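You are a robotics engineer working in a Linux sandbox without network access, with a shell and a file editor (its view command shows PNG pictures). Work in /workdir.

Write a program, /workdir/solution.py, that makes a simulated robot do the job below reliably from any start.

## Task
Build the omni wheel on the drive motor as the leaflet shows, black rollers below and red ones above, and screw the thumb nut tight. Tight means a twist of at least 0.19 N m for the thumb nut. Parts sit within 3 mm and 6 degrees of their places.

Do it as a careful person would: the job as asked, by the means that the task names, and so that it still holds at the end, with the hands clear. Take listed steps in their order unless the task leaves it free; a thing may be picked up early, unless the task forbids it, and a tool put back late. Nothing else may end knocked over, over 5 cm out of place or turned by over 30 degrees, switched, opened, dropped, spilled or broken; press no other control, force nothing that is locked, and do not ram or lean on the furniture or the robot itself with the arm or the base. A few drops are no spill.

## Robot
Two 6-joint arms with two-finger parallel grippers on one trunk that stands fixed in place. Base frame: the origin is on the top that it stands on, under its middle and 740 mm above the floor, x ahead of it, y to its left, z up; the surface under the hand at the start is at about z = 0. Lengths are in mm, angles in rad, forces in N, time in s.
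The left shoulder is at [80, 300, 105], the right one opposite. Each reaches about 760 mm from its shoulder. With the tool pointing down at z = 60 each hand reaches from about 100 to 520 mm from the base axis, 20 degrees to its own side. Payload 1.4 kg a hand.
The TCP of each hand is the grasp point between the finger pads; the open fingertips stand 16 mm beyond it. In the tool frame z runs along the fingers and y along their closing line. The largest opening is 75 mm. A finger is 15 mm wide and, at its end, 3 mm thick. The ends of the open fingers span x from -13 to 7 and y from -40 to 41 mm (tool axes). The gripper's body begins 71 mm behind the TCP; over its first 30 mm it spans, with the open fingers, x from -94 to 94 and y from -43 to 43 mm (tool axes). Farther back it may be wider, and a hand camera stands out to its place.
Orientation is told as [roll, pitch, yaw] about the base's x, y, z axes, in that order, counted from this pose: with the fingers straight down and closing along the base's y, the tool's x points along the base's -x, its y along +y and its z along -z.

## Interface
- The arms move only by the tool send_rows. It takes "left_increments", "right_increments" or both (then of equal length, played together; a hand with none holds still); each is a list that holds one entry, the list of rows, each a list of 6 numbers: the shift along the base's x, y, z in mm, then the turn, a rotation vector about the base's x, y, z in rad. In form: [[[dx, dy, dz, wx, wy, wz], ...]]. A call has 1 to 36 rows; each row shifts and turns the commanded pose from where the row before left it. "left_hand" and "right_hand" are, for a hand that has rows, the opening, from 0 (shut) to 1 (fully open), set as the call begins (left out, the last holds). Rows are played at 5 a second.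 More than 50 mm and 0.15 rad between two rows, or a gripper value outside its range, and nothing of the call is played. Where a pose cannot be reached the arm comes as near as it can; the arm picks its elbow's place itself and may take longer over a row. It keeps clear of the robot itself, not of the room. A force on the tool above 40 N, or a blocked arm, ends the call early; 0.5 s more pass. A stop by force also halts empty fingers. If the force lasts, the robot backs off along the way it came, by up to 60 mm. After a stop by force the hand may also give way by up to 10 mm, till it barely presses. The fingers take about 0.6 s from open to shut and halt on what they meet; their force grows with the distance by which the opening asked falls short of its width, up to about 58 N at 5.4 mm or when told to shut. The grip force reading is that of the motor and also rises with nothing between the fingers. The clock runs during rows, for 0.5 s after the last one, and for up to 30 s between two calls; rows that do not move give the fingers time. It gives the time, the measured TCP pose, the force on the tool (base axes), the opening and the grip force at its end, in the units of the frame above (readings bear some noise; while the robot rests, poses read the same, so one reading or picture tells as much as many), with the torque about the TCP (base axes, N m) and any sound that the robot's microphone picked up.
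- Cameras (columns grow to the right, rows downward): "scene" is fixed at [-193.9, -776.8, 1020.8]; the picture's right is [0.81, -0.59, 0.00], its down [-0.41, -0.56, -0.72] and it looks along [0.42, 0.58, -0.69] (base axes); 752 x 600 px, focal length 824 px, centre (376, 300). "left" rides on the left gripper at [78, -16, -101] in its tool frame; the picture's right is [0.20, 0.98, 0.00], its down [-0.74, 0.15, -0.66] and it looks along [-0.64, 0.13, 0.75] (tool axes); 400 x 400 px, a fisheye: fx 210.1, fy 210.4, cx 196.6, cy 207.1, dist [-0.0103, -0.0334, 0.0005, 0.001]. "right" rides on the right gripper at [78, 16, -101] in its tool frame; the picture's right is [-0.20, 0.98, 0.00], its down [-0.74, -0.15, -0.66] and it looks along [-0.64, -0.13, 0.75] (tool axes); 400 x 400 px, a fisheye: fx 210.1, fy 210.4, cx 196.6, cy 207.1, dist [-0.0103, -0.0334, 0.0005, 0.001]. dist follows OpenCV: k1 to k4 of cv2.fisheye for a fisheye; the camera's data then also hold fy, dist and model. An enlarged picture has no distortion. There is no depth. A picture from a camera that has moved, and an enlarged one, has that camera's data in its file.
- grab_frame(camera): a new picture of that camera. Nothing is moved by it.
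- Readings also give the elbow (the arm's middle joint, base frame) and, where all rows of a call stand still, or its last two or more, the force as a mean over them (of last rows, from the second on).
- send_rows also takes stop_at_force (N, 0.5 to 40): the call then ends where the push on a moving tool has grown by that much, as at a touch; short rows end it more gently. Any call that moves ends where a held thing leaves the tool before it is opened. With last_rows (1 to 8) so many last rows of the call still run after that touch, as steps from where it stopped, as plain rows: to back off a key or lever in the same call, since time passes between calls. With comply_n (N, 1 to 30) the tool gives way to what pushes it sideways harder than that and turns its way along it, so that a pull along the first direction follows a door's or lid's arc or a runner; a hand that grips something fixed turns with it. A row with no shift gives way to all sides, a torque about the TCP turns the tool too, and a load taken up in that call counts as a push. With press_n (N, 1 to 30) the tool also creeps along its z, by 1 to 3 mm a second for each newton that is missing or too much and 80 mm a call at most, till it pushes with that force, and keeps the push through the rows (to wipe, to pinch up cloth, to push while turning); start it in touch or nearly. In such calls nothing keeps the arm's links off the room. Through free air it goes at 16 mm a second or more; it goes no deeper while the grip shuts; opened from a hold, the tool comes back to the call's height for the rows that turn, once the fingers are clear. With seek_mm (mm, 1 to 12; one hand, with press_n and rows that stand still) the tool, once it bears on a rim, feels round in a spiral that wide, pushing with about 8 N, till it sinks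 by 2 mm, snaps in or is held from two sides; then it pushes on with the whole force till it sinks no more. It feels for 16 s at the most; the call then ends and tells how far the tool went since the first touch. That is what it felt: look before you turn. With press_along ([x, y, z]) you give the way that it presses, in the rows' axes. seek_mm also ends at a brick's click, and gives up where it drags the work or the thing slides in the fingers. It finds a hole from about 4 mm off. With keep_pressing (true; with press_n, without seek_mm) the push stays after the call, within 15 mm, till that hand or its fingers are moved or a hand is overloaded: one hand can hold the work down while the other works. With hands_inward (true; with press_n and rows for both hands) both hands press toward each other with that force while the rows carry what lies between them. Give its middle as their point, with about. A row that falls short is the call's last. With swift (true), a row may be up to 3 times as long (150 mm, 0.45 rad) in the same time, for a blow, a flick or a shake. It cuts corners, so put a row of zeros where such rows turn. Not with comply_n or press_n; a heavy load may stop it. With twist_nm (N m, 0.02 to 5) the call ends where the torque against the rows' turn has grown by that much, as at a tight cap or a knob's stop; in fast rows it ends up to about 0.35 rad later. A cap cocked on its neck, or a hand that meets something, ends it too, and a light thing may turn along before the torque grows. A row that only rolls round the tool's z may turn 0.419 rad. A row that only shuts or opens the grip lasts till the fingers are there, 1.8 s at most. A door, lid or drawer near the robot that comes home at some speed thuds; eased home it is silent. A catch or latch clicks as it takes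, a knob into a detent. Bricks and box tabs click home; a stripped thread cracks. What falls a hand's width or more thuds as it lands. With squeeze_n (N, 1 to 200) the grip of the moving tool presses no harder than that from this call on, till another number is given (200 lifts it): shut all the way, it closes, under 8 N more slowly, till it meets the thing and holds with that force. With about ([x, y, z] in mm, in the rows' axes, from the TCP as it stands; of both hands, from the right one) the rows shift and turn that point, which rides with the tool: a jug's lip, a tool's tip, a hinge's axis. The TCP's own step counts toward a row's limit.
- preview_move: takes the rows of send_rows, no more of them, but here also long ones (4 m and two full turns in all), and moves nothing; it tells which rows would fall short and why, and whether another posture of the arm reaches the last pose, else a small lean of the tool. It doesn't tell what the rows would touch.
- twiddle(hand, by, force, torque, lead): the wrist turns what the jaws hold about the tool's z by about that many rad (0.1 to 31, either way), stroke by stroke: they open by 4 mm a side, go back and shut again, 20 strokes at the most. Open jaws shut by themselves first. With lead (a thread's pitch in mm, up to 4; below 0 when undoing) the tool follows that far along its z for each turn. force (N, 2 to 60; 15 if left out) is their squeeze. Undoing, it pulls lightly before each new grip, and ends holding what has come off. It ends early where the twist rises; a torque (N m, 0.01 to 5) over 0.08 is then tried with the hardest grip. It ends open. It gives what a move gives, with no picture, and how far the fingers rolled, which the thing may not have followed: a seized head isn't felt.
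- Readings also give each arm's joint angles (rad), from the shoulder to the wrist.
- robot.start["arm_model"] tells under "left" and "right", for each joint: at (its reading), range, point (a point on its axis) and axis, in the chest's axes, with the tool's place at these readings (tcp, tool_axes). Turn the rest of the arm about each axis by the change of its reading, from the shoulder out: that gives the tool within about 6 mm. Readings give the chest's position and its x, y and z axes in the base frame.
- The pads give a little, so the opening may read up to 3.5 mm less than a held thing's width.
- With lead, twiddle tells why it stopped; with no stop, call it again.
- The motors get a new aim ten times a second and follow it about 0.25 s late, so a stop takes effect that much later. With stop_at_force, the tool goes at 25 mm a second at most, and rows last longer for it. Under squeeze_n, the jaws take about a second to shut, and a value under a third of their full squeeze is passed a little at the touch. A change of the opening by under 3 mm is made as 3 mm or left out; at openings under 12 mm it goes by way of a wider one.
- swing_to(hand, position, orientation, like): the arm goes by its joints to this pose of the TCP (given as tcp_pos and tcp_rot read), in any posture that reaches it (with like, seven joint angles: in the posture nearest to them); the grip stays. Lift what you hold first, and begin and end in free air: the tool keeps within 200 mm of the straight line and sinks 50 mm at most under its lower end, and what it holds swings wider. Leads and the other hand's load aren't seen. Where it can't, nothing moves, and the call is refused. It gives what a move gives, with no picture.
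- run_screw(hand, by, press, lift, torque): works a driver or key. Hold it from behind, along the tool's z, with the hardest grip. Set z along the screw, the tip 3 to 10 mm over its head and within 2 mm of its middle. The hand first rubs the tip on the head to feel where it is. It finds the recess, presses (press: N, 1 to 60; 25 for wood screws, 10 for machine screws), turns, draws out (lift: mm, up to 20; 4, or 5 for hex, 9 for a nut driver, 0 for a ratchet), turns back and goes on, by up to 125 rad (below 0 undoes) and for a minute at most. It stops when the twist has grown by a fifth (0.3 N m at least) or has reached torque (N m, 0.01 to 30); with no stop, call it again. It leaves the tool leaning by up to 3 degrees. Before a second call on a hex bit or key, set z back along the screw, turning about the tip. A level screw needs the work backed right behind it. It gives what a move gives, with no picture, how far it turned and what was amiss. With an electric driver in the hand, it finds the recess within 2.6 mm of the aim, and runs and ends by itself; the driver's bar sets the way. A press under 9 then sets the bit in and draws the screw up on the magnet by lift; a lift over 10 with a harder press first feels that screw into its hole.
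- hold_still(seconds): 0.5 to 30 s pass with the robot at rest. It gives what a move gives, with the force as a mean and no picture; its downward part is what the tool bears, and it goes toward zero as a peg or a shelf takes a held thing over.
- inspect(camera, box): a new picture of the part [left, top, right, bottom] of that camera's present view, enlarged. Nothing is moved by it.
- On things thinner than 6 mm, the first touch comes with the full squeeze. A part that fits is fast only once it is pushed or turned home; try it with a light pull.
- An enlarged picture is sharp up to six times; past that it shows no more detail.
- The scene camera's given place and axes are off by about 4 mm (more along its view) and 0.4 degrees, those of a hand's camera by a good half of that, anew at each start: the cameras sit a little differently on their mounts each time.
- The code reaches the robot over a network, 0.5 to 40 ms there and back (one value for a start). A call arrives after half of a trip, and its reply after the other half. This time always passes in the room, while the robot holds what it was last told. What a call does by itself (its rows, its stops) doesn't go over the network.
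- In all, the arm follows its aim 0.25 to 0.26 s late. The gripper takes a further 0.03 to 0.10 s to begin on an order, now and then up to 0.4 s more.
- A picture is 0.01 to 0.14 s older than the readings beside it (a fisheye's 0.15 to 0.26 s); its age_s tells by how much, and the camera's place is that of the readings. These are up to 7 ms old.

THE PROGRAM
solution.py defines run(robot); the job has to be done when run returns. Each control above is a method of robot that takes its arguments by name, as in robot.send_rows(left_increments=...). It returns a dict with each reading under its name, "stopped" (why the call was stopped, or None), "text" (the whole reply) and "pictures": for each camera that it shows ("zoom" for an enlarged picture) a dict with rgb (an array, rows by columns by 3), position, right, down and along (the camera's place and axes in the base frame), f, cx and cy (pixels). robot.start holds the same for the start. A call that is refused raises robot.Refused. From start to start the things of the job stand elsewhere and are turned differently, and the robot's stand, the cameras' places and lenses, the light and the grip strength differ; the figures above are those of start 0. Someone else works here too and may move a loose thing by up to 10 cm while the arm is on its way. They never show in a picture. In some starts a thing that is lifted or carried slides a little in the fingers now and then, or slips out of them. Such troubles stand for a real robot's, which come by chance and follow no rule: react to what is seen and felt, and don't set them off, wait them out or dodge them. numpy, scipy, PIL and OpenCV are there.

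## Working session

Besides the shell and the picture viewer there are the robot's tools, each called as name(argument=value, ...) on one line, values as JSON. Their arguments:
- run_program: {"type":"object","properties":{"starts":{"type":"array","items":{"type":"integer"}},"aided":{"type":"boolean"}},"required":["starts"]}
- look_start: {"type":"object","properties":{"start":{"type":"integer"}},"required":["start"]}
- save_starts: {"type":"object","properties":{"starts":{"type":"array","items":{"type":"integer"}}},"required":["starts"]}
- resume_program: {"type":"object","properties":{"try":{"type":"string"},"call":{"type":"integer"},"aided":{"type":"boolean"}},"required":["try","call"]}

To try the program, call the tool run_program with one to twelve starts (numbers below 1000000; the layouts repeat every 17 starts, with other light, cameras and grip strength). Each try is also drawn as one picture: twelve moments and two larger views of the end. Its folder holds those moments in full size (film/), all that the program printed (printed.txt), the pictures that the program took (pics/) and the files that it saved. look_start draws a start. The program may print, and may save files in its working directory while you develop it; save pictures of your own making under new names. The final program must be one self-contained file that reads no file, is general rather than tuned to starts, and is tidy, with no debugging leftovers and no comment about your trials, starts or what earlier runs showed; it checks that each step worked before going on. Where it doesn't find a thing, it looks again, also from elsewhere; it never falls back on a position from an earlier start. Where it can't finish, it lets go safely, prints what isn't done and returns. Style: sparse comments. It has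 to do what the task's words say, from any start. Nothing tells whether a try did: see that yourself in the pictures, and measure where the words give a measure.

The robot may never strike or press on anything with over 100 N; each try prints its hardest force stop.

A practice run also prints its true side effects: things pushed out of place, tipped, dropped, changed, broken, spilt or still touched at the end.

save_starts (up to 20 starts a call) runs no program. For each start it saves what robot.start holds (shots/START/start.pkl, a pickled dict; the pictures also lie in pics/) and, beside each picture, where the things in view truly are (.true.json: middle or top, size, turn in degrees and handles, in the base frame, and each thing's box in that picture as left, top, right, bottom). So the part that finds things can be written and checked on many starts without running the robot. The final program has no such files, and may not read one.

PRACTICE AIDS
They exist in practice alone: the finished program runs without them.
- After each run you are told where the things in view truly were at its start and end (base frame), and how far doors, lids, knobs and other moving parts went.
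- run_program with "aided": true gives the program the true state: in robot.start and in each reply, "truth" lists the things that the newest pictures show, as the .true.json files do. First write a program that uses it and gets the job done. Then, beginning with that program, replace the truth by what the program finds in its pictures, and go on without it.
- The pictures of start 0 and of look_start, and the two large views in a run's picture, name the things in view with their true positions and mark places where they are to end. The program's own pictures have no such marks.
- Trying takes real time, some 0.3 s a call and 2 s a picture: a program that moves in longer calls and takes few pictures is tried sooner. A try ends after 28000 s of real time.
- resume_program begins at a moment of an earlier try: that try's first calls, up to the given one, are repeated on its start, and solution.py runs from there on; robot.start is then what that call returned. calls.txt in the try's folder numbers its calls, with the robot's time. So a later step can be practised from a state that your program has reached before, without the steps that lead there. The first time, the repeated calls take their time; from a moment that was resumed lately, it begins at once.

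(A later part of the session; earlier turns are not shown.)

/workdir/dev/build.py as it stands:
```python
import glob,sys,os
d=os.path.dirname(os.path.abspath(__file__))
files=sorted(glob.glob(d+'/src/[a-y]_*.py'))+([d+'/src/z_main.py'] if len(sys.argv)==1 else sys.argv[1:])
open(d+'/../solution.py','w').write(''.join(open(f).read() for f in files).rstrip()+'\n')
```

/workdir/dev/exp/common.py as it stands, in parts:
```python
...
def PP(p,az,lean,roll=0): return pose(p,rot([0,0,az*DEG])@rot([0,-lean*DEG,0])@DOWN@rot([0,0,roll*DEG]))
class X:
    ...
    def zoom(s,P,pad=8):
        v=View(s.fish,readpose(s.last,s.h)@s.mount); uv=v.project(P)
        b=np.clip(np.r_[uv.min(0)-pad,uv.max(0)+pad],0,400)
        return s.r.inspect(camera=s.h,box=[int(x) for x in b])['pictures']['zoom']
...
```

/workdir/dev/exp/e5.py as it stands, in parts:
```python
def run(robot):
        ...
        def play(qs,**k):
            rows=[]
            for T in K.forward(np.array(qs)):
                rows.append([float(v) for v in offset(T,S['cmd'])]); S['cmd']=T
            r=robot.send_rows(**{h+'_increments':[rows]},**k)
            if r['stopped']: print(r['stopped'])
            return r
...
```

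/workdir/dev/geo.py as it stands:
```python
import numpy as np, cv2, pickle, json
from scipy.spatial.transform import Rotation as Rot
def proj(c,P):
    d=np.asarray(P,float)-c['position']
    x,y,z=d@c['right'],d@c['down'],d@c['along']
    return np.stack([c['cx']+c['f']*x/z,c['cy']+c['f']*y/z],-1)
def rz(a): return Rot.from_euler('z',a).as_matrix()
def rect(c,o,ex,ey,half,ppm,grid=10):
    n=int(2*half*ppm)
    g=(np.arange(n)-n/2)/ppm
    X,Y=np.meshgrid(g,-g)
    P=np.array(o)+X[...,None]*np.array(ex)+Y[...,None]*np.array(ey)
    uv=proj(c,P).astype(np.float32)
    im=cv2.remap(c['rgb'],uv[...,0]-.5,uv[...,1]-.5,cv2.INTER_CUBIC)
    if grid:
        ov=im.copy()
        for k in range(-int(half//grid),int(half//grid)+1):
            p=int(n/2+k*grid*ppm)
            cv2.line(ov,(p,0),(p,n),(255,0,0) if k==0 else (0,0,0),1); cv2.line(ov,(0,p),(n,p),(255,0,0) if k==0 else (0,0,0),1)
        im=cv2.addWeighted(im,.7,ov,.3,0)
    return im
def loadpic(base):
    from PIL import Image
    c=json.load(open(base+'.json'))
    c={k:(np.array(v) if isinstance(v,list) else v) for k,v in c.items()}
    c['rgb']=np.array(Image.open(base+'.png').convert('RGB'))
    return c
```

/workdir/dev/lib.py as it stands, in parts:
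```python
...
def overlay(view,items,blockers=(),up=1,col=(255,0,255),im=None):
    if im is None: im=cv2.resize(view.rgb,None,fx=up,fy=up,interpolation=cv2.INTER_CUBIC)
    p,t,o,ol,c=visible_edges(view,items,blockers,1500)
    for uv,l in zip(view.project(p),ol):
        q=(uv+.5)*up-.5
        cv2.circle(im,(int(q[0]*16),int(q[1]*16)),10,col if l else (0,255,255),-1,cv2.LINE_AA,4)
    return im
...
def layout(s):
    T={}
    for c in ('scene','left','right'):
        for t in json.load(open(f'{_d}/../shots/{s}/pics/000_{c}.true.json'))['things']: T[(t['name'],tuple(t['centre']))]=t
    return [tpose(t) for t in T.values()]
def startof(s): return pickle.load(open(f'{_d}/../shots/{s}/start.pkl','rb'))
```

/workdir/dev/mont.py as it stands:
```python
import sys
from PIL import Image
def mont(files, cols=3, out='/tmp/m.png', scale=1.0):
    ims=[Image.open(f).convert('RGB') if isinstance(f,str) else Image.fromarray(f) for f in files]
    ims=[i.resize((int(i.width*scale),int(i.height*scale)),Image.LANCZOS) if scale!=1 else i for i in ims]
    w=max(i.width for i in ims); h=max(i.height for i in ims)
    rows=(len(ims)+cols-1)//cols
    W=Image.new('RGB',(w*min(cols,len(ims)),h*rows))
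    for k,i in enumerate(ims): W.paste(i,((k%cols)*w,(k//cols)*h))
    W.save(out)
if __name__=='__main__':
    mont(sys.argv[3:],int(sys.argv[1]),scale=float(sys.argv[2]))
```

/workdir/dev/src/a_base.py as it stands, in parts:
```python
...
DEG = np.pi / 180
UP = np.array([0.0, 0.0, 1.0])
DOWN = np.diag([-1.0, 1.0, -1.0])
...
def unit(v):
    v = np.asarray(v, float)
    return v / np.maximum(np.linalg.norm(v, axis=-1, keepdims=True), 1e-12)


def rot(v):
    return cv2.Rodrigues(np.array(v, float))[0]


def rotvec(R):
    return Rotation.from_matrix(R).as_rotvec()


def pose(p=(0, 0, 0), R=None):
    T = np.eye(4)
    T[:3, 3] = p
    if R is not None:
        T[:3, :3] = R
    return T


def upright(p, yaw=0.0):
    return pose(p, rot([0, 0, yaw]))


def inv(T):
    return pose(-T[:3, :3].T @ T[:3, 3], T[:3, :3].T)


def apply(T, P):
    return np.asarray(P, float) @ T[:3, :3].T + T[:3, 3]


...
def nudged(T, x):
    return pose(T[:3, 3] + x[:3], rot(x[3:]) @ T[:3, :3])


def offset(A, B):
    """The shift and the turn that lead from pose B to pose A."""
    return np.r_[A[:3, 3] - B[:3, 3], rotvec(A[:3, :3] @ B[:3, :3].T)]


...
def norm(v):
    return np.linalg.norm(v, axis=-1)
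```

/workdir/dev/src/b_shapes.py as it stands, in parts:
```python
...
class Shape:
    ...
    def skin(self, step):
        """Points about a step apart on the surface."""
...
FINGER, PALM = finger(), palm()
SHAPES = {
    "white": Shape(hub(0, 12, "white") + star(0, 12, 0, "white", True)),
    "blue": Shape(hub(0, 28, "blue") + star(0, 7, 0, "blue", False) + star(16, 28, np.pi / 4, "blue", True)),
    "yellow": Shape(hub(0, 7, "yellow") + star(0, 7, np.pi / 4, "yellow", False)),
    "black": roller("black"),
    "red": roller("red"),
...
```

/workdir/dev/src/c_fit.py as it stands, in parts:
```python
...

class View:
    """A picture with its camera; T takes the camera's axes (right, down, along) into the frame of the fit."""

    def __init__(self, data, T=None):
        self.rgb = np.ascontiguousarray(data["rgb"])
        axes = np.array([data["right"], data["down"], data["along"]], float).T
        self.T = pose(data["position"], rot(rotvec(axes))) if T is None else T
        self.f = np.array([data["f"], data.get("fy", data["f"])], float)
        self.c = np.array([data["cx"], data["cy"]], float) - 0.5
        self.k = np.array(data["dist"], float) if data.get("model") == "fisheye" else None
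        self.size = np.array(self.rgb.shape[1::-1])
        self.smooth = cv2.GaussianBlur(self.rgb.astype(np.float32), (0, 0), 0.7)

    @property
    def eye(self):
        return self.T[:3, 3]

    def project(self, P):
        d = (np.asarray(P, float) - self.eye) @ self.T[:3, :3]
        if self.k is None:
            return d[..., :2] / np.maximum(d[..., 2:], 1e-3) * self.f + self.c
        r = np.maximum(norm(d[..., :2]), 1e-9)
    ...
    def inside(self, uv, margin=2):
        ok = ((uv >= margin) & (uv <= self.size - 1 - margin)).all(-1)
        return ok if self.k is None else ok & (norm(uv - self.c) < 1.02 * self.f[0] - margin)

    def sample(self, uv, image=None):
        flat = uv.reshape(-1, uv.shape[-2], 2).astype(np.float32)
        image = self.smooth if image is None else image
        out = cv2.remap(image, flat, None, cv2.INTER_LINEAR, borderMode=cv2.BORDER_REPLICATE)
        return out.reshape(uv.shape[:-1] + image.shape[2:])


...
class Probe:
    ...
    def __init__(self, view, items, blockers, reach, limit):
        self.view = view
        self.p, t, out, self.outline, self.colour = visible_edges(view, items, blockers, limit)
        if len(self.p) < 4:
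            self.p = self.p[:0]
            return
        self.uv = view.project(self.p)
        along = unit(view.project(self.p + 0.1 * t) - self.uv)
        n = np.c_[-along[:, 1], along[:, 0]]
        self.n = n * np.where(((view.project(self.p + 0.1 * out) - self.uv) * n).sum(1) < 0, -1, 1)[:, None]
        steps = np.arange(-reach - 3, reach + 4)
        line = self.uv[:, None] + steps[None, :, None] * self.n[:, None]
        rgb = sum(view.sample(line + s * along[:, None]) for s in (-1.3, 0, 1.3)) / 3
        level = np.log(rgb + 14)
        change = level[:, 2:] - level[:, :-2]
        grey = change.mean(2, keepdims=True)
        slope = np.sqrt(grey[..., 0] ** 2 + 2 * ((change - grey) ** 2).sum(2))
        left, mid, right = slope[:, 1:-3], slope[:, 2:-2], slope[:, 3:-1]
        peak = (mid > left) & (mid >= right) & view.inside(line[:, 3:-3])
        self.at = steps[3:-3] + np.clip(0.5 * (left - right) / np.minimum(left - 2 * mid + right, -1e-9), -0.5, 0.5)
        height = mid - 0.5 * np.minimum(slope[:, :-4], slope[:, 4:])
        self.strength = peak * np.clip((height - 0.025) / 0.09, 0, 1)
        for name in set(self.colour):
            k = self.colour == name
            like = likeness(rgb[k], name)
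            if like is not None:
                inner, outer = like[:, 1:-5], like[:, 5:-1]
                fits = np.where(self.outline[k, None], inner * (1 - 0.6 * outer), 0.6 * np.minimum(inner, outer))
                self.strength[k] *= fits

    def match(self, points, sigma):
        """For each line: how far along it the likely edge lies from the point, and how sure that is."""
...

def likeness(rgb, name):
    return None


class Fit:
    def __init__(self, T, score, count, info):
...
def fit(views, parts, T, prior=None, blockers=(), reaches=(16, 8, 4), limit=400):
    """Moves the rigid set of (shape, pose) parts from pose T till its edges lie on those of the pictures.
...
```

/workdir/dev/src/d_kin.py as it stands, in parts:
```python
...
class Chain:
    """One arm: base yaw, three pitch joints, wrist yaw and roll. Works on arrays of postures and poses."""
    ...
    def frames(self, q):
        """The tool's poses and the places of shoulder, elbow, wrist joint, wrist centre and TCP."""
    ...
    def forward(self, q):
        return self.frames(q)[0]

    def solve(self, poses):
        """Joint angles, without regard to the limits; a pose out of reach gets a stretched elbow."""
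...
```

run_program(starts=[15,9], aided=true)

```text
start 15: the program crashed; ended at 0 s after 1 calls; force stops 0; side effects: none; picture: runs/009_start15/film.png
truly, at the start (base frame, mm): drive motor middle [456.0, -13.0, 72.0], turned 49.0 degrees; white star plate middle [143.0, 29.0, 6.0], turned -11.0 degrees; blue star plate middle [420.0, 429.0, 23.0], turned 174.0 degrees; yellow star plate middle [452.0, 205.0, 18.0], turned -81.0 degrees; black roller middle [392.0, -170.0, 22.0], turned -97.0 degrees; black roller middle [431.0, -266.0, 22.0], turned -97.0 degrees; black roller middle [492.0, -182.0, 22.0], turned -97.0 degrees; black roller middle [531.0, -278.0, 22.0], turned -97.0 degrees; red roller middle [382.0, -260.0, 22.0], turned -97.0 degrees; red roller middle [442.0, -176.0, 22.0], turned -97.0 degrees; red roller middle [481.0, -272.0, 22.0], turned -97.0 degrees; red roller middle [541.0, -188.0, 22.0], turned -97.0 degrees; thumb nut middle [278.0, 35.0, 8.0], turned -143.0 degrees; round block middle [310.0, 240.0, 7.0], turned -90.0 degrees; round block middle [452.0, 205.0, 7.0], turned -81.0 degrees; roller rack middle [462.0, -224.0, 13.0], turned -97.0 degrees
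truly, at the end (base frame, mm): drive motor middle [456.0, -13.0, 72.0], turned 49.0 degrees; white star plate middle [143.0, 29.0, 6.0], turned -11.0 degrees; blue star plate middle [420.0, 429.0, 23.0], turned 174.0 degrees; yellow star plate middle [452.0, 205.0, 18.0], turned -81.0 degrees; black roller middle [392.0, -170.0, 22.0], turned -97.0 degrees; black roller middle [431.0, -266.0, 22.0], turned -97.0 degrees; black roller middle [492.0, -182.0, 22.0], turned -97.0 degrees; black roller middle [531.0, -278.0, 22.0], turned -97.0 degrees; red roller middle [382.0, -260.0, 22.0], turned -97.0 degrees; red roller middle [442.0, -176.0, 22.0], turned -97.0 degrees; red roller middle [481.0, -272.0, 22.0], turned -97.0 degrees; red roller middle [541.0, -188.0, 22.0], turned -97.0 degrees; thumb nut middle [278.0, 35.0, 8.0], turned -143.0 degrees; round block middle [310.0, 240.0, 7.0], turned -90.0 degrees; round block middle [452.0, 205.0, 7.0], turned -81.0 degrees; roller rack middle [462.0, -224.0, 13.0], turned -97.0 degrees
Traceback (most recent call last):
  File "solution.py", line 541, in run
    r=dither(q); print(h,'start',(qof(r)-q)*1e3,offset(readpose(r,h),S['cmd'])[:3])
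  File "solution.py", line 538, in dither
    return play(qs+[q,q])
  File "solution.py", line 530, in play
    r=robot.send_rows(**{h+'_increments':[rows]},**k)
Refused: row 3 steps farther than a row can; nothing moved

start 9: the program crashed; ended at 0 s after 1 calls; force stops 0; side effects: none; picture: runs/009_start9/film.png
truly, at the start (base frame, mm): drive motor middle [364.0, 22.0, 72.0], turned -72.0 degrees; white star plate middle [273.0, 182.0, 14.0], turned 102.0 degrees; blue star plate middle [206.0, 479.0, 14.0], turned 134.0 degrees; yellow star plate middle [433.0, 226.0, 18.0], turned -67.0 degrees; black roller middle [251.0, -253.0, 22.0], turned -57.0 degrees; black roller middle [342.0, -302.0, 22.0], turned -57.0 degrees; black roller middle [335.0, -199.0, 22.0], turned -57.0 degrees; black roller middle [426.0, -247.0, 22.0], turned -57.0 degrees; red roller middle [300.0, -329.0, 22.0], turned -57.0 degrees; red roller middle [293.0, -226.0, 22.0], turned -57.0 degrees; red roller middle [384.0, -274.0, 22.0], turned -57.0 degrees; red roller middle [377.0, -172.0, 22.0], turned -57.0 degrees; thumb nut middle [485.0, 40.0, 8.0], turned 7.0 degrees; round block middle [433.0, 226.0, 7.0], turned -67.0 degrees; roller rack middle [339.0, -250.0, 13.0], turned -57.0 degrees; round block middle [310.0, 240.0, 7.0], turned -90.0 degrees
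truly, at the end (base frame, mm): drive motor middle [364.0, 22.0, 72.0], turned -72.0 degrees; white star plate middle [273.0, 182.0, 14.0], turned 102.0 degrees; blue star plate middle [206.0, 479.0, 14.0], turned 134.0 degrees; yellow star plate middle [433.0, 226.0, 18.0], turned -67.0 degrees; black roller middle [251.0, -253.0, 22.0], turned -57.0 degrees; black roller middle [342.0, -302.0, 22.0], turned -57.0 degrees; black roller middle [335.0, -199.0, 22.0], turned -57.0 degrees; black roller middle [426.0, -247.0, 22.0], turned -57.0 degrees; red roller middle [300.0, -329.0, 22.0], turned -57.0 degrees; red roller middle [293.0, -226.0, 22.0], turned -57.0 degrees; red roller middle [384.0, -274.0, 22.0], turned -57.0 degrees; red roller middle [377.0, -172.0, 22.0], turned -57.0 degrees; thumb nut middle [485.0, 40.0, 8.0], turned 7.0 degrees; round block middle [433.0, 226.0, 7.0], turned -67.0 degrees; roller rack middle [339.0, -250.0, 13.0], turned -57.0 degrees; round block middle [310.0, 240.0, 7.0], turned -90.0 degrees
Traceback (most recent call last):
  File "solution.py", line 541, in run
    r=dither(q); print(h,'start',(qof(r)-q)*1e3,offset(readpose(r,h),S['cmd'])[:3])
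  File "solution.py", line 538, in dither
    return play(qs+[q,q])
  File "solution.py", line 530, in play
    r=robot.send_rows(**{h+'_increments':[rows]},**k)
Refused: row 3 steps farther than a row can; nothing moved
```

```bash
cd /workdir/dev; python3 - <<'E'
s=open('exp/e5.py').read()
s=s.replace("""                rows.append([float(v) for v in offset(T,S['cmd'])]); S['cmd']=T
""","""                d=offset(T,S['cmd']); n=int(max(norm(d[:3])/48,norm(d[3:])/.145))+1
                rows+=[[float(v) for v in d/n]]*n; S['cmd']=T
""")
open('exp/e5.py','w').write(s)
E
python3 build.py exp/common.py exp/e5.py
```

```text
(no output)
```

run_program(starts=[15], aided=true)

```text
start 15: the program ran to its end; ended at 62 s after 16 calls; force stops 0; side effects: none; picture: runs/010_start15/film.png
truly, at the start (base frame, mm): drive motor middle [456.0, -13.0, 72.0], turned 49.0 degrees; white star plate middle [143.0, 29.0, 6.0], turned -11.0 degrees; blue star plate middle [420.0, 429.0, 23.0], turned 174.0 degrees; yellow star plate middle [452.0, 205.0, 18.0], turned -81.0 degrees; black roller middle [392.0, -170.0, 22.0], turned -97.0 degrees; black roller middle [431.0, -266.0, 22.0], turned -97.0 degrees; black roller middle [492.0, -182.0, 22.0], turned -97.0 degrees; black roller middle [531.0, -278.0, 22.0], turned -97.0 degrees; red roller middle [382.0, -260.0, 22.0], turned -97.0 degrees; red roller middle [442.0, -176.0, 22.0], turned -97.0 degrees; red roller middle [481.0, -272.0, 22.0], turned -97.0 degrees; red roller middle [541.0, -188.0, 22.0], turned -97.0 degrees; thumb nut middle [278.0, 35.0, 8.0], turned -143.0 degrees; round block middle [310.0, 240.0, 7.0], turned -90.0 degrees; round block middle [452.0, 205.0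, 7.0], turned -81.0 degrees; roller rack middle [462.0, -224.0, 13.0], turned -97.0 degrees
truly, at the end (base frame, mm): drive motor middle [456.0, -13.0, 72.0], turned 49.0 degrees; white star plate middle [143.0, 29.0, 6.0], turned -11.0 degrees; blue star plate middle [420.0, 429.0, 23.0], turned 174.0 degrees; yellow star plate middle [452.0, 205.0, 18.0], turned -81.0 degrees; black roller middle [392.0, -170.0, 22.0], turned -97.0 degrees; black roller middle [431.0, -266.0, 22.0], turned -97.0 degrees; black roller middle [492.0, -182.0, 22.0], turned -97.0 degrees; black roller middle [531.0, -278.0, 22.0], turned -97.0 degrees; red roller middle [382.0, -260.0, 22.0], turned -97.0 degrees; red roller middle [442.0, -176.0, 22.0], turned -97.0 degrees; red roller middle [481.0, -272.0, 22.0], turned -97.0 degrees; red roller middle [541.0, -188.0, 22.0], turned -97.0 degrees; thumb nut middle [278.0, 35.0, 8.0], turned -143.0 degrees; round block middle [310.0, 240.0, 7.0], turned -90.0 degrees; round block middle [452.0, 205.0, 7.0], turned -81.0 degrees; roller rack middle [462.0, -224.0, 13.0], turned -97.0 degrees
left start [-0.3  2.7  5.9 -2.5  2.9 -0.3] [-0.8  0.6 -2.2]
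left start [ 0.3  0.3  7.4 -3.7  1.9 -1.7] [-0.9  0.3 -1.8]
 swung [ -0.2 -12.6 -23.2  34.2 -12.5  12.9]
 still [ -0.  -13.8 -13.5  12.9 -13.   10.1]
 dith [-0.5  0.7  3.2 -1.  -0.   0. ] [-0.3  0.2 -1. ]
 dith [-0.6 -0.9  5.9 -2.2  1.5 -2. ] [-0.6  0.6 -1.3]
 dith [-1.8  0.8  4.8  1.2 -0.1 -0.3] [-1.1  0.7 -1.5]
 dith [-3.2  2.7  7.   3.1 -0.8 -2.5] [-1.8  1.2 -2.6]
right start [ 0.7  3.3  4.9  2.8 -0.1 -3.3] [-1.7  0.  -1.9]
right start [ 0.3 -1.6 -0.1  1.7  0.  -1.7] [-0.4 -0.1  0.6]
 swung [ -5.9 -12.  -20.5  36.4   3.9  15.1]
 still [ -6.  -10.1 -16.7  16.6   1.7  13. ]
 dith [-0.1  1.7  2.8  0.2 -0.2 -0.5] [-0.5 -0.2 -1.2]
 dith [-0.4  2.5  0.5  1.8  1.7 -0.8] [-0.3 -0.6 -0.8]
 dith [ 0.5  0.7  1.4  1.7  1.7 -0.9] [-0.6 -0.4 -0.6]
 dith [-1.8  1.3 -0.7  3.2  1.9 -0.2] [-0.4 -1.  -0.2]
```

```bash
cd /workdir/dev
python3 - <<'E'
s=open('src/c_fit.py').read()
a=s.index('class View:'); b=s.index('    @property')
s=s[:a]+'''def ramp(x, a, b):
    return np.clip((x - a) / (b - a), 0, 1)


def tint_of(rgb):
    """The camera's colour cast and brightness, from the green table top."""
    level = np.log(rgb[::3, ::3].reshape(-1, 3) + 8.0)
    red, green, blue = level.T
    table = (2 * green - red - blue > 0.2) & (green > np.maximum(red, blue) + 0.04) & (green > 3.9)
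    return np.median(level[table], 0) + [0.16, 0, 0.13] if table.sum() > 50 else np.full(3, 5.0)


def likeness(rgb, tint, name):
    """How well pixels suit a colour, from 0 to 1."""
    level = np.log(rgb + 8.0) - tint
    u, w, bright = level[..., 0] - level[..., 1], level[..., 2] - level[..., 1], level.max(-1)
    if name == "blue":
        return ramp(w - u, 0.25, 0.5) * ramp(w, 0.1, 0.25)
    if name in ("yellow", "brass"):
        return ramp(w, -0.42, -0.62) * ramp(u, 0.65, 0.45) * ramp(u, -0.05, 0.08)
    if name == "red":
        return ramp(u, 0.4, 0.7) * ramp(w, -0.5, -0.3)
    if name == "wood":
        return ramp(np.hypot(u - 0.22, w + 0.32), 0.24, 0.14) * ramp(bright, -0.5, -0.2)
    if name == "green":
        return ramp(u + w, -0.12, -0.22) * ramp(np.abs(u - w), 0.3, 0.18)
    if name == "black":
        return ramp(bright, -0.45, -0.75) * ramp(np.hypot(u, w), 0.3, 0.18)
    neutral = ramp(np.hypot(u, w), 0.18, 0.1)
    return neutral * ramp(bright, -0.25, 0.15) if name == "white" else neutral


class View:
    """A picture with its camera; T takes the camera's axes (right, down, along) into the base frame."""

    def __init__(self, data, tint=None, T=None):
        self.rgb = np.ascontiguousarray(data["rgb"])
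        self.tint = tint_of(self.rgb) if tint is None else tint
        axes = np.array([data["right"], data["down"], data["along"]], float).T
        self.T = pose(data["position"], rot(rotvec(axes))) if T is None else T
        self.f = np.array([data["f"], data.get("fy", data["f"])], float)
        self.c = np.array([data["cx"], data["cy"]], float) - 0.5
        self.k = np.array(data["dist"], float) if data.get("model") == "fisheye" else None
        self.size = np.array(self.rgb.shape[1::-1])
        self.smooth = cv2.GaussianBlur(self.rgb.astype(np.float32), (0, 0), 0.7)

'''+s[b:]
s=s.replace('''    def sample(self, uv, image=None):
        flat = uv.reshape(-1, uv.shape[-2], 2).astype(np.float32)
        image = self.smooth if image is None else image
        out = cv2.remap(image, flat, None, cv2.INTER_LINEAR, borderMode=cv2.BORDER_REPLICATE)
        return out.reshape(uv.shape[:-1] + image.shape[2:])
''','''    def sample(self, uv):
        flat = np.clip(uv, -9, 9999).reshape(-1, uv.shape[-2], 2).astype(np.float32)
        out = cv2.remap(self.smooth, flat, None, cv2.INTER_LINEAR, borderMode=cv2.BORDER_REPLICATE)
        return out.reshape(uv.shape[:-1] + (3,))

    def shows(self, P, colour):
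        """How well the picture suits a colour at these points; 0 outside it."""
        uv = self.project(P)
        return likeness(self.sample(uv), self.tint, colour) * self.inside(uv)
''')
s=s.replace('''        for name in set(self.colour):
            k = self.colour == name
            like = likeness(rgb[k], name)
            if like is not None:
                inner, outer = like[:, 1:-5], like[:, 5:-1]
                fits = np.where(self.outline[k, None], inner * (1 - 0.6 * outer), 0.6 * np.minimum(inner, outer))
                self.strength[k] *= fits
''','''        for name in set(self.colour):
            k = self.colour == name
            like = likeness(rgb[k], view.tint, name)
            inner = np.maximum(like[:, :-6], like[:, 1:-5])
            outer = np.minimum(like[:, 5:-1], like[:, 6:])
            if name in ("steel", "grey", "white"):
                inner = np.maximum(inner, 0.6 * likeness(rgb[k], view.tint, "grey")[:, 1:-5])
            self.strength[k] *= inner * np.where(self.outline[k, None], 1 - 0.5 * outer, 0.2 + 0.5 * outer)
''')
s=s.replace('''def likeness(rgb, name):
    return None


''','')
s+='''

# ---------------------------------------------------------------- searching a picture

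CELL = 2.5
SEARCH = {  # colour, height of the outline over the table, over the part's origin, yaws to try
    "white": ("white", 15, 10, np.arange(0, 90, 7.5)),
    "blue": ("blue", 26, 22, np.arange(0, 90, 7.5)),
    "yellow": ("yellow", 19, 6, np.arange(0, 90, 7.5)),
    "black": ("black", 21, 0, np.arange(0, 180, 15)),
    "red": ("red", 21, 0, np.arange(0, 180, 15)),
    "nut": ("brass", 11, 11, [0]),
    "block": ("wood", 12, 12, [0]),
    "motor": ("grey", 6, 6, np.arange(0, 180, 7.5)),
}


@functools.lru_cache(None)
def stencils(name):
    """The thing's outline from above at each yaw: positive within, negative in a band around it."""
    shape, made = SHAPES[name], []
    n = int(norm(shape.points[:, :2]).max() / CELL) + 7
    for yaw in SEARCH[name][3]:
        mask = np.zeros((2 * n + 1, 2 * n + 1), np.uint8)
        for solid in shape.solids:
            if solid.colour != "steel":
                xy = apply(upright([0, 0, 0], yaw * DEG), solid.points)[:, 1::-1] / CELL + n
                cv2.fillConvexPoly(mask, cv2.convexHull((16 * xy).round().astype(np.int32)), 1, shift=4)
        within, around = ndimage.distance_transform_edt(mask), ndimage.distance_transform_edt(1 - mask)
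        within, around = (within > 1) & (within < 9), (around > 1) & (around < 6)
        made.append((within / within.sum() - around / around.sum()).astype(np.float32))
    return made


def hunt(view, name, middle=(300, 0), reach=650, count=4):
    """Rough poses at which the picture, laid out on the table, looks like the thing; the best first."""
    colour, z, lift, yaws = SEARCH[name]
    steps = np.arange(-reach - 90, reach + 90, CELL)
    P = np.stack(np.meshgrid(middle[0] + steps, middle[1] + steps, [z], indexing="ij"), -1)[:, :, 0]
    like = view.shows(P, colour)
    if name == "motor":
        like = np.maximum(like, 0.6) * (1 - view.shows(P, "green"))
    scores = np.array([cv2.filter2D(like.astype(np.float32), -1, k) for k in stencils(name)])
    best = scores.max(0) * (norm(P[..., :2] - middle[:2]) < reach)
    peaks = np.argwhere((best == ndimage.maximum_filter(best, 13)) & (best > 0.2))
    peaks = sorted(map(tuple, peaks), key=lambda ij: -best[ij])[:count]
    return [upright(P[i, j] - lift * UP, yaws[scores[:, i, j].argmax()] * DEG) for i, j in peaks]


def spread(mm, degrees):
    """An information matrix for a pose that is known to about so much."""
    return np.diag(1 / np.r_[np.broadcast_to(mm, 3), np.broadcast_to(degrees, 3) * DEG] ** 2)


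def lock_on(view, name, T, blockers=(), riders=()):
    """Fits a thing from a rough pose, trying the turns that look alike."""
    parts = [(SHAPES[name], np.eye(4)), *riders]
    wide = np.clip(9 * norm(view.project(T[:3, 3] + view.T[:3, 0]) - view.project(T[:3, 3])), 4, 24)
    reaches = np.geomspace(wide, 3, 3).round().astype(int)
    far = norm(T[:3, 3] - view.eye) > 550
    known = spread([15, 15, 6 if far else 12], [8, 8, 20] if name in ("white", "blue") or not far else [1, 1, 20])
    starts = {"blue": (0, 22.5, 45, 67.5), "motor": (0, 90), "red": (0, 40, -40), "black": (0, 40, -40)}
    homes = [T @ upright([0, 0, 0], a * DEG) for a in starts.get(name, [0])]
    best = max((fit([view], parts, H, (H, known), blockers, reaches, 200) for H in homes), key=lambda f: f.score)
    return fit([view], parts, best.T, (pose(best.T[:3, 3] * [1, 1, 0] + T[2, 3] * UP, best.T[:3, :3]), known),
               blockers, reaches[1:])
'''
open('src/c_fit.py','w').write(s)
s=open('exp/common.py').read().replace("View(s.fish,readpose","View(s.fish,T=readpose"); open('exp/common.py','w').write(s)
E
cat > d1.py <<'E'
from lib import *
import sys
cams=sys.argv[1].split(',')
for s in range(17):
    st=startof(s); Ls=layout(s)
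    for c in cams:
        v=View(st['pictures'][c]); out=[]; t0=time.time()
        for n in ('motor','white','blue','yellow','nut','red','black'):
            tr=[T for m,T in Ls if m==n]; good=[];bad=[0]
            for T in hunt(v,n,count=6 if n in('red','black','motor') else 3):
                f=lock_on(v,n,T); d=min([norm(f.T[:2,3]-t[:2,3]) for t in tr],default=999)
                if f.count<15: continue
                (good if d<30 else bad).append(f.score)
            out.append(n[:3]+' '+','.join('%d'%(100*g) for g in good)+'/%d'%(100*max(bad)))
        print(s,c,' | '.join(out),'%.1fs'%(time.time()-t0))
E
python3 d1.py scene
```

```text
0 scene mot 51/46 | whi 72/26 | blu 69/0 | yel 75,26,23/0 | nut /49 | red 71,69,70/28 | bla 86/73 2.0s
1 scene mot 79/35 | whi 79/25 | blu 36/0 | yel 74,23/22 | nut 76/36 | red 91,87,82,91/30 | bla 91/58 1.9s
2 scene mot 79/42 | whi 71/25 | blu /18 | yel 86/28 | nut 84/39 | red 71,77,83/34 | bla 85/62 2.1s
3 scene mot 64/44 | whi 73/25 | blu 80/0 | yel 84/27 | nut 83/44 | red 88,87,61,36/31 | bla 53/70 1.9s
4 scene mot 64/46 | whi 69/29 | blu 79/18 | yel 78/21 | nut /43 | red 71,70,60,67/46 | bla /58 1.9s
5 scene mot 80/44 | whi 70/27 | blu 77/0 | yel /25 | nut 77/49 | red 66,71,62,68/38 | bla /64 1.9s
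6 scene mot /49 | whi 35/30 | blu 74/0 | yel 58/24 | nut 76/45 | red 60,69,66,58/30 | bla /68 1.8s
7 scene mot 50/57 | whi 66/48 | blu /49 | yel 78/18 | nut /79 | red 76,69,70,65/73 | bla 77,78,72/69 1.8s
8 scene mot 78/50 | whi 66/31 | blu 79/0 | yel 30/27 | nut /43 | red 67,65,58,63/30 | bla /63 1.9s
9 scene mot 74/53 | whi 69/27 | blu 33/19 | yel 78/31 | nut 81/49 | red 83,85,82,61/36 | bla 71/69 2.0s
10 scene mot 59/47 | whi 68/24 | blu /38 | yel 85/14 | nut 86/46 | red 76,76,76,80/31 | bla 51,81/54 2.2s
11 scene mot 80/40 | whi 76/27 | blu 74/0 | yel 75/22 | nut 76/35 | red 78,78,78,74,79/33 | bla /67 2.0s
12 scene mot 85/59 | whi 30/32 | blu 77/0 | yel 73/27 | nut /43 | red 79,71,77,75/39 | bla 74/68 2.0s
13 scene mot 70/54 | whi 67/30 | blu 46/26 | yel 76/0 | nut /46 | red 79,77,73,74/40 | bla 55/80 2.0s
14 scene mot 83/43 | whi 65/27 | blu 78/24 | yel 42,20/20 | nut 74/54 | red 71,71,69,66/37 | bla /72 2.1s
15 scene mot /61 | whi 68/32 | blu 61/40 | yel 76/35 | nut 78/54 | red 74,80,70,74/44 | bla /81 2.1s
16 scene mot 84/47 | whi 90/28 | blu 41/13 | yel 75/22 | nut 84/36 | red 78,78,78,73,76/34 | bla 84/56 2.4s
```

```bash
cd /workdir/dev; cat > src/e_robot.py <<'E'


# ---------------------------------------------------------------- the robot

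class Setback(Exception):
    """A step did not go as meant; the work is looked over and the step begun anew."""


class Camera:
    def __init__(self, robot, name):
        self.robot, self.name = robot, name
        self.lens = View(robot.start["pictures"][name])
        self.first = View(robot.start["pictures"][name])
        self.fix = np.eye(4)

    def view(self, data):
        view = View(data, self.lens.tint)
        view.T = view.T @ self.fix
        return view

    def whole(self):
        return self.view(self.robot.grab_frame(camera=self.name)["pictures"][self.name])

    def zoom(self, P, margin=6.0):
        """An enlarged picture that holds the points, with a margin in mm."""
        lens = self.lens
        d = apply(inv(lens.T), P)
        flat = np.clip(d[:, :2] / np.maximum(d[:, 2:], 1), -1.1, 1.1)
        middle = (flat.min(0) + flat.max(0)) / 2
        half = max(np.ptp(flat, axis=0).max() / 2 + margin / max(d[:, 2].mean(), 60), 0.08 * lens.size[1] / lens.f[0])
        (u0, v0), (u1, v1) = lens.project(apply(lens.T, [[*middle - [half, 0], 1], [*middle + [half, 0], 1]]))
        tall = 8 if lens.k is not None else half * lens.f[0]
        corners = np.clip([u0, (v0 + v1) / 2 - tall, u1, (v0 + v1) / 2 + tall], 0, np.tile(lens.size, 2))
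        if (corners[2:] - corners[:2]).min() < 12:
            return self.whole()
        return self.view(self.robot.inspect(camera=self.name, box=[int(c) for c in corners.round()])["pictures"]["zoom"])


LAG = np.array([7, 19, 18, 18, 15, 18]) * 1e-3
SAG = np.array([0, 1, 4, 1, 0, 0]) * 1e-3
MIRROR = np.diag([1.0, -1.0, 1.0, 1.0])


def hand_parts(T, gap):
    side = pose([0, gap / 2, 0])
    return [(FINGER, T @ side), (FINGER, T @ MIRROR @ side), (PALM, T)]


def hand_points(gap, fine=True):
    P = FINGER.skin(8)
    if fine:
        P = np.r_[P, FINGER.skin(2)[FINGER.skin(2)[:, 2] > -5], FINGER.skin(3)[FINGER.skin(3)[:, 0] > -40]]
    P = P + [0, gap / 2, 0]
    return np.r_[P, P * [1, -1, 1], PALM.skin(8 if fine else 20)]


class Arm:
    """Drives one arm by its joints, allowing for the lag that friction causes in each of them."""

    def __init__(self, robot, side):
        self.robot, self.side, self.camera = robot, side, Camera(robot, side)
        chest = pose(robot.start["chest position"], np.array(robot.start["chest axes"], float).T)
        self.chain = Chain(robot.start["arm_model"][side], chest)
        self.mount = np.eye(4)
        self.read(robot.start)
        self.mount = inv(self.T) @ self.camera.first.T
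        self.aim = self.T
        self.read(robot.start)

    def read(self, reply):
        R = Rotation.from_euler("xyz", reply[self.side + "_tcp_rot"]).as_matrix() @ DOWN
        self.T = pose(reply[self.side + "_tcp_pos"], R)
        self.q = self.chain.solve(self.T)
        self.gap = reply[self.side + "_finger_gap"]
        self.reply = reply
        self.camera.lens.T = self.T @ self.mount

    def parts(self):
        return hand_parts(self.T, self.gap)

    def play(self, postures, gap=None, **options):
        rows = []
        for T in self.chain.forward(np.clip(np.array(postures) - SAG, self.chain.low + 0.004, self.chain.high - 0.004)):
            d = offset(T, self.aim)
            n = int(max(norm(d[:3]) / 48, norm(d[3:]) / 0.145)) + 1
            rows += [(d / n).tolist()] * n
            self.aim = T
        if gap is not None:
            options[self.side + "_hand"] = float(np.clip(gap / 75, 0, 1))
        for k in range(0, len(rows), 36):
            self.read(self.robot.send_rows(**{self.side + "_increments": [rows[k:k + 36]]}, **options))
            if self.reply["stopped"]:
                self.aim = self.T
                raise Setback(self.reply["stopped"])

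    def follow(self, path, step=30.0, gap=None, extra=0.0):
        """Goes through the postures, then takes the push off the joints so that they stay where they are."""
        postures = []
        for a, b in zip([self.q, *path], path):
            d = offset(*self.chain.forward(np.array([b, a])))
            n = int(max(norm(d[:3]), 250 * norm(d[3:]), 250 * np.abs(b - a).max()) / step) + 1
            push = (LAG + extra) * np.clip((b - a) / 0.002, -1, 1)
            postures += list(np.linspace(a, b, n + 1)[1:] + push)
        self.play(postures + [postures[-1]] * 2 + [path[-1]] * 2, gap)

    def eased(self, T, room=0.04):
        """The posture for a pose, with the tool leaning outward as far as the wrist needs it."""
        side = np.cross(unit((T[:3, 3] - self.chain.foot) * [1, 1, 0]), UP)
        q = self.chain.solve(np.array([nudged(T, np.r_[0, 0, 0, side * a]) for a in np.arange(0, 1.2, 0.02)]))
        slack = self.chain.slack(q)
        return q[np.argmax(np.minimum(slack, room))]

    def line(self, T, start=None):
        """Postures along the straight way to a pose."""
        start = self.T if start is None else start
        d = offset(T, start)
        n = int(max(norm(d[:3]), 100 * norm(d[3:])) / 25) + 1
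        return [self.eased(nudged(start, d * (k + 1) / n)) for k in range(n)]

    def glide(self, T, step=15.0, gap=None):
        self.follow(self.line(T), step, gap)

    def grip(self, gap, rows=5, **options):
        self.play([self.q] * rows, gap, **options)

    def raised(self, q, dz):
        """The posture with the TCP so much higher, by the shoulder alone."""
        shoulder, *_, tcp = self.chain.frames(q)[1]
        d = tcp - shoulder
        return q - np.eye(6)[1] * (np.arcsin(np.clip((d[2] + dz) / norm(d), -1, 1)) - np.arcsin(d[2] / norm(d)))
E
cat > exp/e6.py <<'E'
def run(robot):
    out={}
    for h in ('left','right'):
        a=Arm(robot,h)
        a.glide(PP([300,a.T[1,3]*1.15,150],0,5),30)
        L=[]
        for g in (75,30,0):
            a.grip(g)
            P=np.concatenate([apply(T,FINGER.points[FINGER.points[:,2]>-20]) for s,T in a.parts()[:2]])
            v=a.camera.zoom(P); L.append((a.gap,a.T,v.rgb,v.T,v.f,v.c,v.tint))
        out[h]=L
    pickle.dump(out,open('f.pkl','wb'))
E
python3 build.py exp/common.py exp/e6.py
```

```text
(no output)
```

run_program(starts=[2,7,11], aided=true)

```text
start 2: the program ran to its end; ended at 15 s after 14 calls; force stops 0; side effects: none; picture: runs/011_start2/film.png
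truly, at the start (base frame, mm): drive motor middle [232.0, 80.0, 72.0], turned -13.0 degrees; white star plate middle [219.0, 259.0, 18.0], turned 18.0 degrees; blue star plate middle [225.0, 534.0, 14.0], turned -135.0 degrees; yellow star plate middle [375.0, 350.0, 18.0], turned -82.0 degrees; black roller middle [186.0, -119.0, 22.0], turned -86.0 degrees; black roller middle [243.0, -205.0, 22.0], turned -86.0 degrees; black roller middle [286.0, -111.0, 22.0], turned -86.0 degrees; black roller middle [343.0, -197.0, 22.0], turned -86.0 degrees; red roller middle [193.0, -209.0, 22.0], turned -86.0 degrees; red roller middle [236.0, -115.0, 22.0], turned -86.0 degrees; red roller middle [293.0, -201.0, 22.0], turned -86.0 degrees; red roller middle [336.0, -108.0, 22.0], turned -86.0 degrees; thumb nut middle [349.0, 90.0, 8.0], turned 15.0 degrees; round block middle [375.0, 350.0, 7.0], turned -82.0 degrees; round block middle [241.0, 291.0, 7.0], turned -87.0 degrees; roller rack middle [265.0, -158.0, 13.0], turned -86.0 degrees
truly, at the end (base frame, mm): drive motor middle [232.0, 80.0, 72.0], turned -13.0 degrees; white star plate middle [219.0, 259.0, 18.0], turned 18.0 degrees; blue star plate middle [225.0, 534.0, 14.0], turned -135.0 degrees; yellow star plate middle [375.0, 350.0, 18.0], turned -82.0 degrees; black roller middle [186.0, -119.0, 22.0], turned -86.0 degrees; black roller middle [243.0, -205.0, 22.0], turned -86.0 degrees; black roller middle [286.0, -111.0, 22.0], turned -86.0 degrees; black roller middle [343.0, -197.0, 22.0], turned -86.0 degrees; red roller middle [193.0, -209.0, 22.0], turned -86.0 degrees; red roller middle [236.0, -115.0, 22.0], turned -86.0 degrees; red roller middle [293.0, -201.0, 22.0], turned -86.0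 degrees; red roller middle [336.0, -108.0, 22.0], turned -86.0 degrees; thumb nut middle [349.0, 90.0, 8.0], turned 15.0 degrees; round block middle [241.0, 291.0, 7.0], turned -87.0 degrees; round block middle [375.0, 350.0, 7.0], turned -82.0 degrees; round block middle [310.0, 493.0, 7.0], turned -53.0 degrees

start 7: the program ran to its end; ended at 14 s after 14 calls; force stops 0; side effects: none; picture: runs/011_start7/film.png
truly, at the start (base frame, mm): drive motor middle [322.0, 116.0, 72.0], turned 7.0 degrees; white star plate middle [399.0, 451.0, 6.0], turned 131.0 degrees; blue star plate middle [200.0, 374.0, 14.0], turned -81.0 degrees; yellow star plate middle [464.0, 264.0, 18.0], turned -93.0 degrees; black roller middle [310.0, -141.0, 22.0], turned -117.0 degrees; black roller middle [314.0, -244.0, 22.0], turned -117.0 degrees; black roller middle [400.0, -186.0, 22.0], turned -117.0 degrees; black roller middle [404.0, -289.0, 22.0], turned -117.0 degrees; red roller middle [270.0, -221.0, 22.0], turned -117.0 degrees; red roller middle [355.0, -163.0, 22.0], turned -117.0 degrees; red roller middle [359.0, -266.0, 22.0], turned -117.0 degrees; red roller middle [444.0, -208.0, 22.0], turned -117.0 degrees; thumb nut middle [467.0, 36.0, 8.0], turned -155.0 degrees; round block middle [464.0, 264.0, 7.0], turned -93.0 degrees; roller rack middle [357.0, -215.0, 13.0], turned -117.0 degrees; round block middle [300.0, 390.0, 7.0], turned -90.0 degrees
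truly, at the end (base frame, mm): drive motor middle [322.0, 116.0, 72.0], turned 7.0 degrees; white star plate middle [399.0, 451.0, 6.0], turned 131.0 degrees; blue star plate middle [200.0, 374.0, 14.0], turned -81.0 degrees; yellow star plate middle [464.0, 264.0, 18.0], turned -93.0 degrees; black roller middle [310.0, -141.0, 22.0], turned -117.0 degrees; black roller middle [314.0, -244.0, 22.0], turned -117.0 degrees; black roller middle [400.0, -186.0, 22.0], turned -117.0 degrees; black roller middle [404.0, -289.0, 22.0], turned -117.0 degrees; red roller middle [270.0, -221.0, 22.0], turned -117.0 degrees; red roller middle [355.0, -163.0, 22.0], turned -117.0 degrees; red roller middle [359.0, -266.0, 22.0], turned -117.0 degrees; red roller middle [444.0, -208.0, 22.0], turned -117.0 degrees; thumb nut middle [467.0, 36.0, 8.0], turned -155.0 degrees; round block middle [300.0, 390.0, 7.0], turned -90.0 degrees; round block middle [260.0, 240.0, 7.0], turned -90.0 degrees; roller rack middle [357.0, -215.0, 13.0], turned -117.0 degrees

start 11: the program ran to its end; ended at 15 s after 14 calls; force stops 0; side effects: none; picture: runs/011_start11/film.png
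truly, at the start (base frame, mm): drive motor middle [332.0, -3.0, 72.0], turned 67.0 degrees; white star plate middle [224.0, 261.0, 17.0], turned 50.0 degrees; blue star plate middle [263.0, 486.0, 14.0], turned -42.0 degrees; yellow star plate middle [421.0, 244.0, 18.0], turned -122.0 degrees; black roller middle [201.0, -155.0, 22.0], turned -88.0 degrees; black roller middle [254.0, -243.0, 22.0], turned -88.0 degrees; black roller middle [301.0, -151.0, 22.0], turned -88.0 degrees; black roller middle [353.0, -240.0, 22.0], turned -88.0 degrees; red roller middle [204.0, -245.0, 22.0], turned -88.0 degrees; red roller middle [251.0, -153.0, 22.0], turned -88.0 degrees; red roller middle [304.0, -241.0, 22.0], turned -88.0 degrees; red roller middle [351.0, -150.0, 22.0], turned -88.0 degrees; thumb nut middle [479.0, 117.0, 8.0], turned 110.0 degrees; round block middle [421.0, 244.0, 7.0], turned -122.0 degrees; round block middle [267.0, 244.0, 7.0], turned -106.0 degrees; round block middle [274.0, 392.0, 7.0], turned -79.0 degrees
truly, at the end (base frame, mm): drive motor middle [332.0, -3.0, 72.0], turned 67.0 degrees; white star plate middle [224.0, 261.0, 17.0], turned 50.0 degrees; blue star plate middle [263.0, 486.0, 14.0], turned -42.0 degrees; yellow star plate middle [421.0, 244.0, 18.0], turned -122.0 degrees; black roller middle [201.0, -155.0, 22.0], turned -88.0 degrees; black roller middle [254.0, -243.0, 22.0], turned -88.0 degrees; black roller middle [301.0, -151.0, 22.0], turned -88.0 degrees; black roller middle [353.0, -240.0, 22.0], turned -88.0 degrees; red roller middle [204.0, -245.0, 22.0], turned -88.0 degrees; red roller middle [251.0, -153.0, 22.0], turned -88.0 degrees; red roller middle [304.0, -241.0, 22.0], turned -88.0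 degrees; red roller middle [351.0, -150.0, 22.0], turned -88.0 degrees; thumb nut middle [479.0, 117.0, 8.0], turned 110.0 degrees; round block middle [274.0, 392.0, 7.0], turned -79.0 degrees; round block middle [267.0, 244.0, 7.0], turned -106.0 degrees; roller rack middle [277.0, -197.0, 13.0], turned -88.0 degrees
```

```bash
cd /workdir/dev; cat >> lib.py <<'E'
def mkview(rgb,T,f,c,tint,k=None):
    v=View.__new__(View); v.rgb=rgb; v.T=T; v.f=f; v.c=c; v.tint=tint; v.k=k; v.size=np.array(rgb.shape[1::-1]); v.smooth=cv2.GaussianBlur(rgb.astype(np.float32),(0,0),.7); return v
def gam(v,g=.6):
    import copy; w=copy.copy(v); w.rgb=(255*(v.rgb/255.)**g).astype(np.uint8); return w
E
python3 - <<'E'
from lib import *
ims=[]
for s,h in ((2,'left'),(7,'right'),(11,'left')):
    D=pickle.load(open(f'../runs/011_start{s}/f.pkl','rb'))
    for gap,T,*a in D[h]:
        v=mkview(*a); ims.append(overlay(gam(v),hand_parts(T,gap)[:2]))
mont(ims,3)
E
```

```text
(no output)
```

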